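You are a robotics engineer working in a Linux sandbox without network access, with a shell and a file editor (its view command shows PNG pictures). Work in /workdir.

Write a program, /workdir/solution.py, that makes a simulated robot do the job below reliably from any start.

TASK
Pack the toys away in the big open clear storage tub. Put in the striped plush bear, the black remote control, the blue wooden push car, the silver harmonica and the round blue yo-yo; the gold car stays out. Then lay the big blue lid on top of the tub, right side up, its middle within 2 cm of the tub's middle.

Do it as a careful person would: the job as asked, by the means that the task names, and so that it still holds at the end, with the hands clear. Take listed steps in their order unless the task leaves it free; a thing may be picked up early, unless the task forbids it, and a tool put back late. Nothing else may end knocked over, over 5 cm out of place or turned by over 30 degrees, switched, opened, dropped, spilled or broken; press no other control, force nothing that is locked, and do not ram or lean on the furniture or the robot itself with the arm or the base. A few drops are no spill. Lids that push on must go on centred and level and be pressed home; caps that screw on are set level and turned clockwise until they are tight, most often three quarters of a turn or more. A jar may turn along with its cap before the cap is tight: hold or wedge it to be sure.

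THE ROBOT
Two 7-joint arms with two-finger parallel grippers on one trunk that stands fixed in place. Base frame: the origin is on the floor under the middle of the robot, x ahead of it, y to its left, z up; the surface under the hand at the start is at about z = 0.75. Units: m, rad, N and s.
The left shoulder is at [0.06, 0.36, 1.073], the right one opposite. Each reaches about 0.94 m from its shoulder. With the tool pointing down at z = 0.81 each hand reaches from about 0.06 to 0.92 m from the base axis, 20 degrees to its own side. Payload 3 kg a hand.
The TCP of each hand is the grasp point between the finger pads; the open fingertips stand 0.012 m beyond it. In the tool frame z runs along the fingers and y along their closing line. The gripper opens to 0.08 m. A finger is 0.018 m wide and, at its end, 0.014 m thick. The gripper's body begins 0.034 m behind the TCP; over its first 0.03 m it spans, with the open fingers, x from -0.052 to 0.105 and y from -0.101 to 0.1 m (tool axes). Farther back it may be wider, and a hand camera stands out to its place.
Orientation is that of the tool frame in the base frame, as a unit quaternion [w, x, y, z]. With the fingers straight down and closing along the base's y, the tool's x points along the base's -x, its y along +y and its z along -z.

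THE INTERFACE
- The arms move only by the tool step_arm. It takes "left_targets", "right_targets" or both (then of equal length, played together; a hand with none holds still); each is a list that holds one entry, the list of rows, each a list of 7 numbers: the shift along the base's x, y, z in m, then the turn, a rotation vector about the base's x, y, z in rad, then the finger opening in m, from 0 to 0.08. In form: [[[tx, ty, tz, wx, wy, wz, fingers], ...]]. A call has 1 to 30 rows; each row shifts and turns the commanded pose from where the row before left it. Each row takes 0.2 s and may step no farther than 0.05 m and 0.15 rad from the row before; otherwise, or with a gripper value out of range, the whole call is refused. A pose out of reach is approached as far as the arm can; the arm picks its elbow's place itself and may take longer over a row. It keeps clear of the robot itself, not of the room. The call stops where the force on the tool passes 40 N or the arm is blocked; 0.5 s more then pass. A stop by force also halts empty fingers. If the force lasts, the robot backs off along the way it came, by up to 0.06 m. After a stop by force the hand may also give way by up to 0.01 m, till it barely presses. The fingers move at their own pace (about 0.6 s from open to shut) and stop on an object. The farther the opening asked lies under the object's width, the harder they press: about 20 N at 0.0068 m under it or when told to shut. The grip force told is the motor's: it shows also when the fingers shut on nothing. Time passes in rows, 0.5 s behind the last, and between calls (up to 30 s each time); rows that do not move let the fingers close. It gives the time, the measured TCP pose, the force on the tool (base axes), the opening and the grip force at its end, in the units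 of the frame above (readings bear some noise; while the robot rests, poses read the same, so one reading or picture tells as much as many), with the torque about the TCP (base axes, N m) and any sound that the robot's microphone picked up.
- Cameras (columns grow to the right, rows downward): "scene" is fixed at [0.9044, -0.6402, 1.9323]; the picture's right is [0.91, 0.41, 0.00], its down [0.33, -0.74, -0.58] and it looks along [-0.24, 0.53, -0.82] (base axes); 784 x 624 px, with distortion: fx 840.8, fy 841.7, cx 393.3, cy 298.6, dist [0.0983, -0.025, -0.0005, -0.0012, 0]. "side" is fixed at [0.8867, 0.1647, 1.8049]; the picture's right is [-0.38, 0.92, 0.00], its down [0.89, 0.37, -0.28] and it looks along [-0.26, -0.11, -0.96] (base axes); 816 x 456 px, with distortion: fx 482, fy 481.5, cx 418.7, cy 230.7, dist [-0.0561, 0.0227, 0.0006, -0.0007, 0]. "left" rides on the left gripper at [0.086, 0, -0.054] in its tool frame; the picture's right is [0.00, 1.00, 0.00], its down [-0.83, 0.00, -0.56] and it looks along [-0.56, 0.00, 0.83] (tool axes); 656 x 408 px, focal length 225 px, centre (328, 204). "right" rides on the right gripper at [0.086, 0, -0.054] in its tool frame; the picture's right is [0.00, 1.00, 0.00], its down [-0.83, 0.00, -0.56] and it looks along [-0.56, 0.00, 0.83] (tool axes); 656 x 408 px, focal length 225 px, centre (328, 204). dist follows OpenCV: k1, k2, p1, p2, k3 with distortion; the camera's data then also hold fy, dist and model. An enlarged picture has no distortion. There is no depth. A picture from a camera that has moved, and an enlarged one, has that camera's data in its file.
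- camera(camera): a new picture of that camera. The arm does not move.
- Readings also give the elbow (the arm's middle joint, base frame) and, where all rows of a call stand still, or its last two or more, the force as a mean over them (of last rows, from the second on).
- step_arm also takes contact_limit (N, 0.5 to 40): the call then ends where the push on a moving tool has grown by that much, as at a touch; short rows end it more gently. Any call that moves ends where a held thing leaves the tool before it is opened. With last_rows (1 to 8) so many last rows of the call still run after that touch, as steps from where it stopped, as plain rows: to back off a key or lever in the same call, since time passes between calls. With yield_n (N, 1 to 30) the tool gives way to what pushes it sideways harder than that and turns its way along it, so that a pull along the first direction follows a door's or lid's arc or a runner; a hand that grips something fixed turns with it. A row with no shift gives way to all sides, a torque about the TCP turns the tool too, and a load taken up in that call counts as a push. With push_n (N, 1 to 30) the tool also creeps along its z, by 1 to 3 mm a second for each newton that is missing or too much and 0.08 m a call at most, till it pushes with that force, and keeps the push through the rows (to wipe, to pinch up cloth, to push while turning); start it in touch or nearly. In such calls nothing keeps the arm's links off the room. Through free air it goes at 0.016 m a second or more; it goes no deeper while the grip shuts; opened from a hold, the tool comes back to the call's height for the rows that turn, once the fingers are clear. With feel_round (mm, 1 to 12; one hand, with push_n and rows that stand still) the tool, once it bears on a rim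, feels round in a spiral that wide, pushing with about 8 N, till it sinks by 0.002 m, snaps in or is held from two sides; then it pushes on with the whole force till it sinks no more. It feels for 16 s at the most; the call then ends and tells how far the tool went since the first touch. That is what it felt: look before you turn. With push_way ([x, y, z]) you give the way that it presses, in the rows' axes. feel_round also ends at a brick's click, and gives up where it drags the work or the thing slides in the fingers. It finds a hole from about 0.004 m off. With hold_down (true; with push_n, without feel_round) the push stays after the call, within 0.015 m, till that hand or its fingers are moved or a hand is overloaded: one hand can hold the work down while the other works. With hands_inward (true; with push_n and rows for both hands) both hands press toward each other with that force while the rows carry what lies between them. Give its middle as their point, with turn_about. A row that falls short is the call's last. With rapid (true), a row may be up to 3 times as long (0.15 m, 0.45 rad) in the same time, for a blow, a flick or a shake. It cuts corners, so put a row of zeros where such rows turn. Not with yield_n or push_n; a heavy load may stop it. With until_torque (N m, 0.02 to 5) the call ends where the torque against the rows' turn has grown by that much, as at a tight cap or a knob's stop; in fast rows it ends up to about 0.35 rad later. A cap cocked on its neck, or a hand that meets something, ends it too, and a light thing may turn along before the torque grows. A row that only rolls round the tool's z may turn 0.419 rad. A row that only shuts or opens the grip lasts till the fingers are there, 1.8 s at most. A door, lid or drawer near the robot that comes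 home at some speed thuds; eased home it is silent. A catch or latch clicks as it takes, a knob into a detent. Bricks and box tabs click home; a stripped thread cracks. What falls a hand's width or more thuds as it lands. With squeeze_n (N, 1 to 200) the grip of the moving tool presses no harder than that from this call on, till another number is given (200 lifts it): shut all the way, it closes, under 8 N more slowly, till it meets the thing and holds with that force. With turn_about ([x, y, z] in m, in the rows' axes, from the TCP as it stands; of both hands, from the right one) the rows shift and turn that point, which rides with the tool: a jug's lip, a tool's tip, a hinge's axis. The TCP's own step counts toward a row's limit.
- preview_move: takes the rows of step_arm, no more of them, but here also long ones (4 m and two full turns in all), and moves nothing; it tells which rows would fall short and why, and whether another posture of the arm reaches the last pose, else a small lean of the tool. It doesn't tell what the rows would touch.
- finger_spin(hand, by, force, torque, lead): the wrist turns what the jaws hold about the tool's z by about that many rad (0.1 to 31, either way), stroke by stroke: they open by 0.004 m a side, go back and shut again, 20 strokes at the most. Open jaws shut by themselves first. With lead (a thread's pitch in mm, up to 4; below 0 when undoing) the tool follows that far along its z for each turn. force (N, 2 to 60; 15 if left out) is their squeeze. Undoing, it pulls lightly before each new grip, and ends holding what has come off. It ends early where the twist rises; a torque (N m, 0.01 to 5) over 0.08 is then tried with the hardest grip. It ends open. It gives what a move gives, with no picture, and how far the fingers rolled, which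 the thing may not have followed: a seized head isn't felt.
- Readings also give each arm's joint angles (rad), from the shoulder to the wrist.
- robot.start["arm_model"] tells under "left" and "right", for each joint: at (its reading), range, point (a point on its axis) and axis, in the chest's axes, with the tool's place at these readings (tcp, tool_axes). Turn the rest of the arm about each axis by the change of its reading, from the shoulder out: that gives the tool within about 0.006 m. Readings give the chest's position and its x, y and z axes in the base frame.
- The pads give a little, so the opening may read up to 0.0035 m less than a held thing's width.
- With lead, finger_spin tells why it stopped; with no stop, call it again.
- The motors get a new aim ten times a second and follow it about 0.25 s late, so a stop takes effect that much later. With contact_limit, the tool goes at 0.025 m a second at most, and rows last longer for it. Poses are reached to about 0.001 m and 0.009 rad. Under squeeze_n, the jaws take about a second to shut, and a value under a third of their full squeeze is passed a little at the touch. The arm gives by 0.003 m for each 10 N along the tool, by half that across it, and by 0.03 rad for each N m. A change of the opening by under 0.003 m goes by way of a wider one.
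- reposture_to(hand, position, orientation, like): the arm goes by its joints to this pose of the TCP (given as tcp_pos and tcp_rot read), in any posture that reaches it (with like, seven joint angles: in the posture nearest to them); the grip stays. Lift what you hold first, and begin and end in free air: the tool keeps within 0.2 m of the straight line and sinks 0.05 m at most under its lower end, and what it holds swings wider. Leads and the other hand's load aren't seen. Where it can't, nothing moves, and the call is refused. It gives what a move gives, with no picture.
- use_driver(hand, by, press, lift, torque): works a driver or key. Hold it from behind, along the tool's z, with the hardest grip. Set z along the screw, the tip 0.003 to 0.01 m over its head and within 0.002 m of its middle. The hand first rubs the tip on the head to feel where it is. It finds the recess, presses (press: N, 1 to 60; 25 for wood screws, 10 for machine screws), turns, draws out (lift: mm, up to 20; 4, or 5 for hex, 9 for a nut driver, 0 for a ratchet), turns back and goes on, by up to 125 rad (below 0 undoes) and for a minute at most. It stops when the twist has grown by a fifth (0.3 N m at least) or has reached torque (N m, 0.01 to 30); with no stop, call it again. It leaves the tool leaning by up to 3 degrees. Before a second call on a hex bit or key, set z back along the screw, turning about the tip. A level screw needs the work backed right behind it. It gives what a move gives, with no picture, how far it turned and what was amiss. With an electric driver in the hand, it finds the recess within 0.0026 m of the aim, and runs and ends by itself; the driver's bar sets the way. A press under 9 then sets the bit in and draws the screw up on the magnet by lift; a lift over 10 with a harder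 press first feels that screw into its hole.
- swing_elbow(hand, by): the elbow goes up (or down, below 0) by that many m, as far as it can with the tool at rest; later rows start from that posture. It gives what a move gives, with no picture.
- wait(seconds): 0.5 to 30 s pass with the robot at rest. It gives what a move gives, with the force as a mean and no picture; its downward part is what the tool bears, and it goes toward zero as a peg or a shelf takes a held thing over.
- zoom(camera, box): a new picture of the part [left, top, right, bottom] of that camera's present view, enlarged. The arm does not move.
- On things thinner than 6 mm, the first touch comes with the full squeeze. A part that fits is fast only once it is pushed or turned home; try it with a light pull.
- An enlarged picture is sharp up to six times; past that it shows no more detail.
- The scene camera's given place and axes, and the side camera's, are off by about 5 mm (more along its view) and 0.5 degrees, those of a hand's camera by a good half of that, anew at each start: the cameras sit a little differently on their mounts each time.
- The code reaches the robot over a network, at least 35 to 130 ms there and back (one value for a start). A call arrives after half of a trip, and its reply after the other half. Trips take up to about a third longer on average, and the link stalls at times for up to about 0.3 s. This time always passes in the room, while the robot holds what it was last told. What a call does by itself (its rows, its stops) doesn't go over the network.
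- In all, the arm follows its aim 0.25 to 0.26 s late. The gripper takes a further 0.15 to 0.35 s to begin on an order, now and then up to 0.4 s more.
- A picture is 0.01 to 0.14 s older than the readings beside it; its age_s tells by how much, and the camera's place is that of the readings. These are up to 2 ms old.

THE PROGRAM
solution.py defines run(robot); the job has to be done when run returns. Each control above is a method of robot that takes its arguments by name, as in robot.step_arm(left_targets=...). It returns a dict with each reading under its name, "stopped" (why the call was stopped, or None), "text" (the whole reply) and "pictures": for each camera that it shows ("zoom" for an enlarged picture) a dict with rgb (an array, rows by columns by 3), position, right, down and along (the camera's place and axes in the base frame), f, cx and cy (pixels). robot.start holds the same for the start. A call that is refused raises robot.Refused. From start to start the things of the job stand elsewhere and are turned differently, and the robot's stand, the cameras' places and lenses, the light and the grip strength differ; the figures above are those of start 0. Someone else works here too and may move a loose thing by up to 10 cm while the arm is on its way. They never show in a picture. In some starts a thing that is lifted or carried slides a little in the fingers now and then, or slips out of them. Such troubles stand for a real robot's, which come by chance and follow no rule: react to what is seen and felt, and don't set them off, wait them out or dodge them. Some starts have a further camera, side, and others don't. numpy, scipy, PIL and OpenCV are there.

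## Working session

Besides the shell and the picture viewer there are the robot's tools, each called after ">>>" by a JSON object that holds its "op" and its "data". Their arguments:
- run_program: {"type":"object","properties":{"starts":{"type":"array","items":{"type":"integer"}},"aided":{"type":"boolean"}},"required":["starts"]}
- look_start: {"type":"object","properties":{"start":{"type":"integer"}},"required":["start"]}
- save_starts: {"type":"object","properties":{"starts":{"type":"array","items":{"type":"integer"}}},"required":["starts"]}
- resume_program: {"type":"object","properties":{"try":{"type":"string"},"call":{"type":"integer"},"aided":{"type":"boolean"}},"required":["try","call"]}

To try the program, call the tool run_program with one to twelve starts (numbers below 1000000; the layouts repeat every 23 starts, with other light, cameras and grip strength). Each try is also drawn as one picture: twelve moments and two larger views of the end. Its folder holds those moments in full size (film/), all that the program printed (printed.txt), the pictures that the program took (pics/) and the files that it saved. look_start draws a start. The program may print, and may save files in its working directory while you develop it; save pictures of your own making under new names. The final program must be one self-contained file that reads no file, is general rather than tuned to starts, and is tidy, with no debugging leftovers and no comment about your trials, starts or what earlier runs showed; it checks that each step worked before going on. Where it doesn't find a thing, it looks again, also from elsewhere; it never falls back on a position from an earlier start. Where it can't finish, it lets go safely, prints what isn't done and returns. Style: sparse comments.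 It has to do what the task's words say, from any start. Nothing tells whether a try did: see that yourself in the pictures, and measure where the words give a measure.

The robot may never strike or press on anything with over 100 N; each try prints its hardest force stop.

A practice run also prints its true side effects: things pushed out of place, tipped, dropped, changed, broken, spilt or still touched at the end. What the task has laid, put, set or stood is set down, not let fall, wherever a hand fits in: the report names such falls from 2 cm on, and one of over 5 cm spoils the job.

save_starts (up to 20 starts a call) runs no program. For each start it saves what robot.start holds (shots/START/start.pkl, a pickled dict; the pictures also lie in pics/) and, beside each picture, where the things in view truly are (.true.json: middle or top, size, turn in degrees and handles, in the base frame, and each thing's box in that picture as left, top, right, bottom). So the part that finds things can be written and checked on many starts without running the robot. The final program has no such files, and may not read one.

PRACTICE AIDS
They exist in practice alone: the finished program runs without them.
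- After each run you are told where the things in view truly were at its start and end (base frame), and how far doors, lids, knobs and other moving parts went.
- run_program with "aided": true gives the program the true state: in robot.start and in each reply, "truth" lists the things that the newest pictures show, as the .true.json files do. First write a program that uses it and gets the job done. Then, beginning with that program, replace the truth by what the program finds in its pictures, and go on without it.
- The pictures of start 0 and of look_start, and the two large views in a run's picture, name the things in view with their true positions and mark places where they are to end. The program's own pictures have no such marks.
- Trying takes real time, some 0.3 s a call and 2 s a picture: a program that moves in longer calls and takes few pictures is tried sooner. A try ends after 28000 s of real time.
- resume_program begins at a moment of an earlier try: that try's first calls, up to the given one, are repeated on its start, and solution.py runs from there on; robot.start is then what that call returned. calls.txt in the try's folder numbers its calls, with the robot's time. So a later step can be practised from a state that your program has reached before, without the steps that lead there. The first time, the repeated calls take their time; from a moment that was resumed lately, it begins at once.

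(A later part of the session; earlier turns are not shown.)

>>> {"op": "run_program", "data": {"starts": [341,9,87,10], "aided": true}}

```text
start 341: the program ran to its end; ended at 249 s after 125 calls; force stops 0; side effects: none; picture: runs/056_start341/film.png
truly, at the start (base frame, m): striped plush bear middle [0.609, -0.276, 0.78]; clear storage tub middle [0.454, 0.13, 0.804], turned -90.0 degrees; blue wooden push car middle [0.626, 0.071, 0.785], turned -108.0 degrees; black remote control middle [0.743, -0.233, 0.765], turned -60.0 degrees; yo-yo middle [0.855, -0.012, 0.768], turned 80.0 degrees; harmonica middle [0.622, -0.091, 0.76], turned 54.0 degrees; blue tub lid middle [0.334, -0.19, 0.757], turned -90.0 degrees; rear push car wheels middle [0.638, 0.107, 0.766], turned to 0.0 degrees (shut 0.0, open 360.0); front push car wheels middle [0.614, 0.035, 0.766], turned to 0.0 degrees (shut 0.0, open 360.0); battery middle [0.56, 0.385, 0.761], turned 3.0 degrees; kitchen scale tare button middle [0.729, 0.42, 0.769], slid to -0.0 (shut 0.0, open 0.002); battery middle [0.56, 0.42, 0.761], turned 0.0 degrees; white battery tray middle [0.56, 0.42, 0.757], turned -90.0 degrees; battery middle [0.56, 0.455, 0.761], turned -3.0 degrees
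truly, at the end (base frame, m): striped plush bear middle [0.609, -0.276, 0.78]; clear storage tub middle [0.454, 0.131, 0.804], turned -90.0 degrees; blue wooden push car middle [0.626, 0.071, 0.785], turned -108.0 degrees; black remote control middle [0.743, -0.233, 0.765], turned -60.0 degrees; yo-yo middle [0.855, -0.012, 0.768], turned 80.0 degrees; harmonica middle [0.622, -0.091, 0.76], turned 54.0 degrees; blue tub lid middle [0.455, 0.131, 0.857], turned -89.0 degrees; sponge middle [0.55, 0.595, 0.766]; plastic cup middle [0.675, 0.62, 0.8], turned -90.0 degrees; battery middle [0.56, 0.455, 0.761], turned -3.0 degrees; surface spray bottle trigger middle [0.844, 0.62, 0.93], turned to -0.0 degrees (shut 0.0, open 20.0); small steel screwdriver middle [0.655, -0.535, 0.754], turned -149.0 degrees; battery middle [0.56, 0.42, 0.761], turned 0.0 degrees; right car door middle [0.686, -0.465, 0.779], turned to 0.0 degrees (shut 0.0, open 60.0); white battery tray middle [0.56, 0.42, 0.757], turned -90.0 degrees; rear axle middle [0.628, -0.432, 0.765], turned to -0.0 degrees (shut 0.0, open 360.0)
truly, parts that move: rear push car wheels turns from 0 (shut) to 360 (open) degrees: 0 at the start, 0 to 0 on the way, 0 at the end; front push car wheels turns from 0 (shut) to 360 (open) degrees: 0 at the start, 0 to 0 on the way, 0 at the end; kitchen scale tare button slides from 0 (shut) to 2 (open) mm: -0 at the start, -0 to -0 on the way, -0 at the end; orange forward key slides from 0 (shut) to 2 (open) mm: -0 at the start, -0 to -0 on the way, -0 at the end; rear axle turns from 0 (shut) to 360 (open) degrees: -0 at the start, -0 to -0 on the way, -0 at the end; left car door turns from 0 (shut) to 60 (open) degrees: 0 at the start, 0 to 0 on the way, 0 at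 the end; black reverse key slides from 0 (shut) to 2 (open) mm: -0 at the start, -0 to -0 on the way, -0 at the end; left front wheel turns from 0 (shut) to 360 (open) degrees: 0 at the start, 0 to 0 on the way, 0 at the end

start 9: the program ran to its end; ended at 169 s after 82 calls; force stops 0; side effects: none; picture: runs/056_start9/film.png
truly, at the start (base frame, m): striped plush bear middle [0.675, -0.039, 0.78]; clear storage tub middle [0.453, 0.13, 0.804], turned -90.0 degrees; blue wooden push car middle [0.676, 0.138, 0.785], turned 19.0 degrees; black remote control middle [0.651, -0.289, 0.765], turned -177.0 degrees; yo-yo middle [0.791, 0.268, 0.768], turned -146.0 degrees; harmonica middle [0.835, 0.084, 0.76], turned -133.0 degrees; blue tub lid middle [0.333, -0.19, 0.757], turned -90.0 degrees; black reverse key middle [0.652, -0.275, 0.766], slid to -0.0 (shut 0.0, open 0.002); orange forward key middle [0.683, -0.272, 0.767], slid to -0.0 (shut 0.0, open 0.002); left car door middle [0.684, -0.397, 0.779], turned to 0.0 degrees (shut 0.0, open 60.0); gold toy car middle [0.679, -0.431, 0.781], turned -89.0 degrees; left front wheel middle [0.731, -0.394, 0.765], turned to 0.0 degrees (shut 0.0, open 360.0); rear axle middle [0.627, -0.432, 0.765], turned to -0.0 degrees (shut 0.0, open 360.0); right car door middle [0.685, -0.464, 0.779], turned to 0.0 degrees (shut 0.0, open 60.0); battery middle [0.56, 0.385, 0.761], turned 3.0 degrees; battery middle [0.56, 0.42, 0.761], turned 0.0 degrees
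truly, at the end (base frame, m): striped plush bear middle [0.675, -0.039, 0.78]; clear storage tub middle [0.454, 0.133, 0.804], turned -90.0 degrees; blue wooden push car middle [0.676, 0.138, 0.785], turned 19.0 degrees; black remote control middle [0.651, -0.289, 0.765], turned -177.0 degrees; yo-yo middle [0.791, 0.268, 0.768], turned -146.0 degrees; harmonica middle [0.835, 0.084, 0.76], turned -133.0 degrees; blue tub lid middle [0.451, 0.129, 0.865], turned -89.0 degrees; sponge middle [0.55, 0.595, 0.766]; plastic cup middle [0.675, 0.62, 0.8], turned -90.0 degrees; battery middle [0.56, 0.455, 0.761], turned -3.0 degrees; small steel screwdriver middle [0.654, -0.535, 0.754], turned -149.0 degrees; right car door middle [0.685, -0.464, 0.779], turned to 0.0 degrees (shut 0.0, open 60.0); battery middle [0.56, 0.42, 0.761], turned 0.0 degrees; rear axle middle [0.627, -0.432, 0.765], turned to -0.0 degrees (shut 0.0, open 360.0); white battery tray middle [0.56, 0.42, 0.757], turned -90.0 degrees; gold toy car middle [0.679, -0.431, 0.781], turned -89.0 degrees
truly, parts that move: black reverse key slides from 0 (shut) to 2 (open) mm: -0 at the start, -0 to -0 on the way, -0 at the end; orange forward key slides from 0 (shut) to 2 (open) mm: -0 at the start, -0 to -0 on the way, -0 at the end; left car door turns from 0 (shut) to 60 (open) degrees: 0 at the start, 0 to 0 on the way, 0 at the end; left front wheel turns from 0 (shut) to 360 (open) degrees: 0 at the start, 0 to 0 on the way, 0 at the end; rear axle turns from 0 (shut) to 360 (open) degrees: -0 at the start, -0 to -0 on the way, -0 at the end; right car door turns from 0 (shut) to 60 (open) degrees: 0 at the start, 0 to 0 on the way, 0 at the end; rear push car wheels turns from 0 (shut) to 360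 (open) degrees: -0 at the start, -0 to -0 on the way, -0 at the end; front push car wheels turns from 0 (shut) to 360 (open) degrees: -0 at the start, -0 to -0 on the way, -0 at the end

start 87: the program ran to its end; ended at 149 s after 71 calls; force stops 0; side effects: none; picture: runs/056_start87/film.png
truly, at the start (base frame, m): striped plush bear middle [0.646, -0.153, 0.78]; clear storage tub middle [0.471, 0.121, 0.804], turned 60.0 degrees; blue wooden push car middle [0.899, 0.225, 0.785], turned -146.0 degrees; black remote control middle [0.771, -0.352, 0.765], turned 5.0 degrees; yo-yo middle [0.701, 0.213, 0.768], turned -158.0 degrees; harmonica middle [0.876, 0.047, 0.76], turned -172.0 degrees; blue tub lid middle [0.401, -0.19, 0.757], turned -90.0 degrees; battery middle [0.56, 0.385, 0.761], turned 3.0 degrees; battery middle [0.56, 0.42, 0.761], turned 0.0 degrees; white battery tray middle [0.56, 0.42, 0.757], turned -90.0 degrees; battery middle [0.56, 0.455, 0.761], turned -3.0 degrees; kitchen scale tare button middle [0.729, 0.42, 0.769], slid to -0.0 (shut 0.0, open 0.002); sponge middle [0.55, 0.595, 0.766]; kitchen scale middle [0.815, 0.475, 0.759], turned -90.0 degrees; plastic cup middle [0.675, 0.62, 0.8], turned -90.0 degrees; surface spray bottle trigger middle [0.844, 0.62, 0.93], turned to -0.0 degrees (shut 0.0, open 20.0)
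truly, at the end (base frame, m): striped plush bear middle [0.646, -0.153, 0.78]; clear storage tub middle [0.471, 0.123, 0.804], turned 60.0 degrees; blue wooden push car middle [0.899, 0.225, 0.785], turned -146.0 degrees; black remote control middle [0.771, -0.352, 0.765], turned 5.0 degrees; yo-yo middle [0.701, 0.213, 0.768], turned -158.0 degrees; harmonica middle [0.876, 0.047, 0.76], turned -172.0 degrees; blue tub lid middle [0.472, 0.122, 0.857], turned -120.0 degrees; sponge middle [0.55, 0.595, 0.766]; plastic cup middle [0.675, 0.62, 0.8], turned -90.0 degrees; battery middle [0.56, 0.455, 0.761], turned -3.0 degrees; surface spray bottle trigger middle [0.844, 0.62, 0.93], turned to -0.0 degrees (shut 0.0, open 20.0); battery middle [0.56, 0.42, 0.761], turned 0.0 degrees; white battery tray middle [0.56, 0.42, 0.757], turned -90.0 degrees; battery middle [0.56, 0.385, 0.761], turned 3.0 degrees; rear axle middle [0.695, -0.432, 0.765], turned to -0.0 degrees (shut 0.0, open 360.0); small steel screwdriver middle [0.722, -0.535, 0.754], turned -149.0 degrees
truly, parts that move: kitchen scale tare button slides from 0 (shut) to 2 (open) mm: -0 at the start, -0 to -0 on the way, -0 at the end; surface spray bottle trigger turns from 0 (shut) to 20 (open) degrees: -0 at the start, -0 to -0 on the way, -0 at the end; rear axle turns from 0 (shut) to 360 (open) degrees: -0 at the start, -0 to -0 on the way, -0 at the end; orange forward key slides from 0 (shut) to 2 (open) mm: -0 at the start, -0 to -0 on the way, -0 at the end; left car door turns from 0 (shut) to 60 (open) degrees: 0 at the start, 0 to 0 on the way, 0 at the end; black reverse key slides from 0 (shut) to 2 (open) mm: -0 at the start, -0 to -0 on the way, -0 at the end; front push car wheels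 turns from 0 (shut) to 360 (open) degrees: 0 at the start, 0 to 0 on the way, 0 at the end; clear pencil case lid turns from 0 (shut) to 110 (open) degrees: 134.7 at the start, 134.7 to 134.7 on the way, 134.7 at the end

start 10: the program ran to its end; ended at 200 s after 97 calls; force stops 0; side effects: none; picture: runs/056_start10/film.png
truly, at the start (base frame, m): striped plush bear middle [0.593, -0.158, 0.78]; clear storage tub middle [0.525, 0.224, 0.804], turned 124.0 degrees; blue wooden push car middle [0.932, 0.156, 0.785], turned 108.0 degrees; black remote control middle [0.805, -0.13, 0.765], turned -145.0 degrees; yo-yo middle [0.791, 0.248, 0.768], turned 71.0 degrees; harmonica middle [0.832, 0.085, 0.76], turned 45.0 degrees; blue tub lid middle [0.383, -0.14, 0.757], turned -90.0 degrees; battery middle [0.61, 0.435, 0.761], turned 3.0 degrees; battery middle [0.61, 0.47, 0.761], turned 0.0 degrees; white battery tray middle [0.61, 0.47, 0.757], turned -90.0 degrees; left car door middle [0.733, -0.348, 0.779], turned to 0.0 degrees (shut 0.0, open 60.0); battery middle [0.61, 0.505, 0.761], turned -3.0 degrees; rear axle middle [0.676, -0.382, 0.765], turned to -0.0 degrees (shut 0.0, open 360.0); gold toy car middle [0.728, -0.381, 0.781], turned -89.0 degrees; right car door middle [0.734, -0.415, 0.779], turned to 0.0 degrees (shut 0.0, open 60.0); black reverse key middle [0.799, -0.117, 0.766], slid to -0.0 (shut 0.0, open 0.002)
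truly, at the end (base frame, m): striped plush bear middle [0.593, -0.158, 0.78]; clear storage tub middle [0.526, 0.224, 0.804], turned 124.0 degrees; blue wooden push car middle [0.932, 0.156, 0.785], turned 108.0 degrees; black remote control middle [0.805, -0.13, 0.765], turned -145.0 degrees; yo-yo middle [0.791, 0.248, 0.768], turned 71.0 degrees; harmonica middle [0.832, 0.085, 0.76], turned 45.0 degrees; blue tub lid middle [0.526, 0.225, 0.857], turned -56.0 degrees; sponge middle [0.6, 0.645, 0.766]; battery middle [0.61, 0.505, 0.761], turned -3.0 degrees; battery middle [0.61, 0.47, 0.761], turned 0.0 degrees; plastic cup middle [0.725, 0.67, 0.8], turned -90.0 degrees; white battery tray middle [0.61, 0.47, 0.757], turned -90.0 degrees; battery middle [0.61, 0.435, 0.761], turned 3.0 degrees; small steel screwdriver middle [0.703, -0.485, 0.754], turned -149.0 degrees; right car door middle [0.734, -0.415, 0.779], turned to 0.0 degrees (shut 0.0, open 60.0); rear axle middle [0.676, -0.382, 0.765], turned to -0.0 degrees (shut 0.0, open 360.0)
truly, parts that move: left car door turns from 0 (shut) to 60 (open) degrees: 0 at the start, 0 to 0 on the way, 0 at the end; rear axle turns from 0 (shut) to 360 (open) degrees: -0 at the start, -0 to -0 on the way, -0 at the end; right car door turns from 0 (shut) to 60 (open) degrees: 0 at the start, 0 to 0 on the way, 0 at the end; black reverse key slides from 0 (shut) to 2 (open) mm: -0 at the start, -0 to -0 on the way, -0 at the end; left front wheel turns from 0 (shut) to 360 (open) degrees: 0 at the start, 0 to 0 on the way, 0 at the end; orange forward key slides from 0 (shut) to 2 (open) mm: -0 at the start, -0 to -0 on the way, -0 at the end; front push car wheels turns from 0 (shut) to 360 (open) degrees: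 0 at the start, 0 to 0 on the way, 0 at the end; kitchen scale tare button slides from 0 (shut) to 2 (open) mm: -0 at the start, -0 to -0 on the way, -0 at the end
```

```bash
cd /workdir; for d in runs/056_*; do echo == $d; cat $d/printed.txt; sed -n '/TESTDROP/,$p' $d/log.txt | grep "TESTDROP\|find\|TAKE\|HALT\|tcp\|tub moved" | grep -v "test drop" | sed 's/  */ /g' | cut -c1-80 | head -16; done; cp dev/v4.py solution.py; md5sum solution.py
```

```text
== runs/056_start10
[34/16] TESTDROP 0.100
[44/18] find lid e[1 0 0] y0 t0/0 s0.93
[50/20] TAKE lid right cost 0.306 grip (0.000 0.000 0.000) lean [ 0. -0.]
[56/22] tcp z 0.766 goal 0.765
[57/22] HALT stopped in row 9 (right hand): the held thing left the tool; the co
[65/24] find lid e[0 0 0] y0 t0/0 s0.93
[72/26] TAKE lid left cost 0.540 grip (0.000 0.000 0.000) lean [ 0. -0.]
[78/28] tcp z 0.766 goal 0.765
== runs/056_start341
[38/16] TESTDROP 0.500
[49/18] find lid e[1 1 1] y1 t27/27 s0.95
[55/20] TAKE lid right cost 1.874 grip (0.000 0.000 0.000) lean [16. -2.]
[63/22] tcp z 0.821 goal 0.821
[64/22] HALT stopped in row 10 (right hand): the held thing left the tool; the c
[74/24] find lid e[0 1 0] y1 t27/27 s0.96
[81/26] TAKE lid left cost 1.866 grip (0.000 0.000 0.000) lean [16. -1.]
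[87/28] tcp z 0.818 goal 0.818
[89/28] HALT stopped in row 11 (left hand): the held thing left the tool; the co
[98/30] find lid e[ 0 1 -1] y0 t0/0 s0.95
[102/32] TAKE lid left cost -0.268 grip (0.000 0.000 0.000) lean [0. 0.]
[108/34] tcp z 0.875 goal 0.868
== runs/056_start87
[34/16] TESTDROP 0.450
[35/16] HALT stopped in row 10 (right hand): the held thing left the tool; the c
[43/18] find lid e[0 0 0] y1 t0/0 s0.96
[48/20] TAKE lid left cost 0.527 grip (0.000 0.000 0.000) lean [ 0. -0.]
[54/22] tcp z 0.766 goal 0.765
== runs/056_start9
[38/16] TESTDROP 0.450
[51/18] find lid e[0 1 0] y0 t26/26 s0.95
[57/20] TAKE lid right cost 1.828 grip (0.000 0.000 0.000) lean [15. -3.]
[65/22] tcp z 0.821 goal 0.819
578033a60dc1d1330766a279777bbd18  solution.py
```

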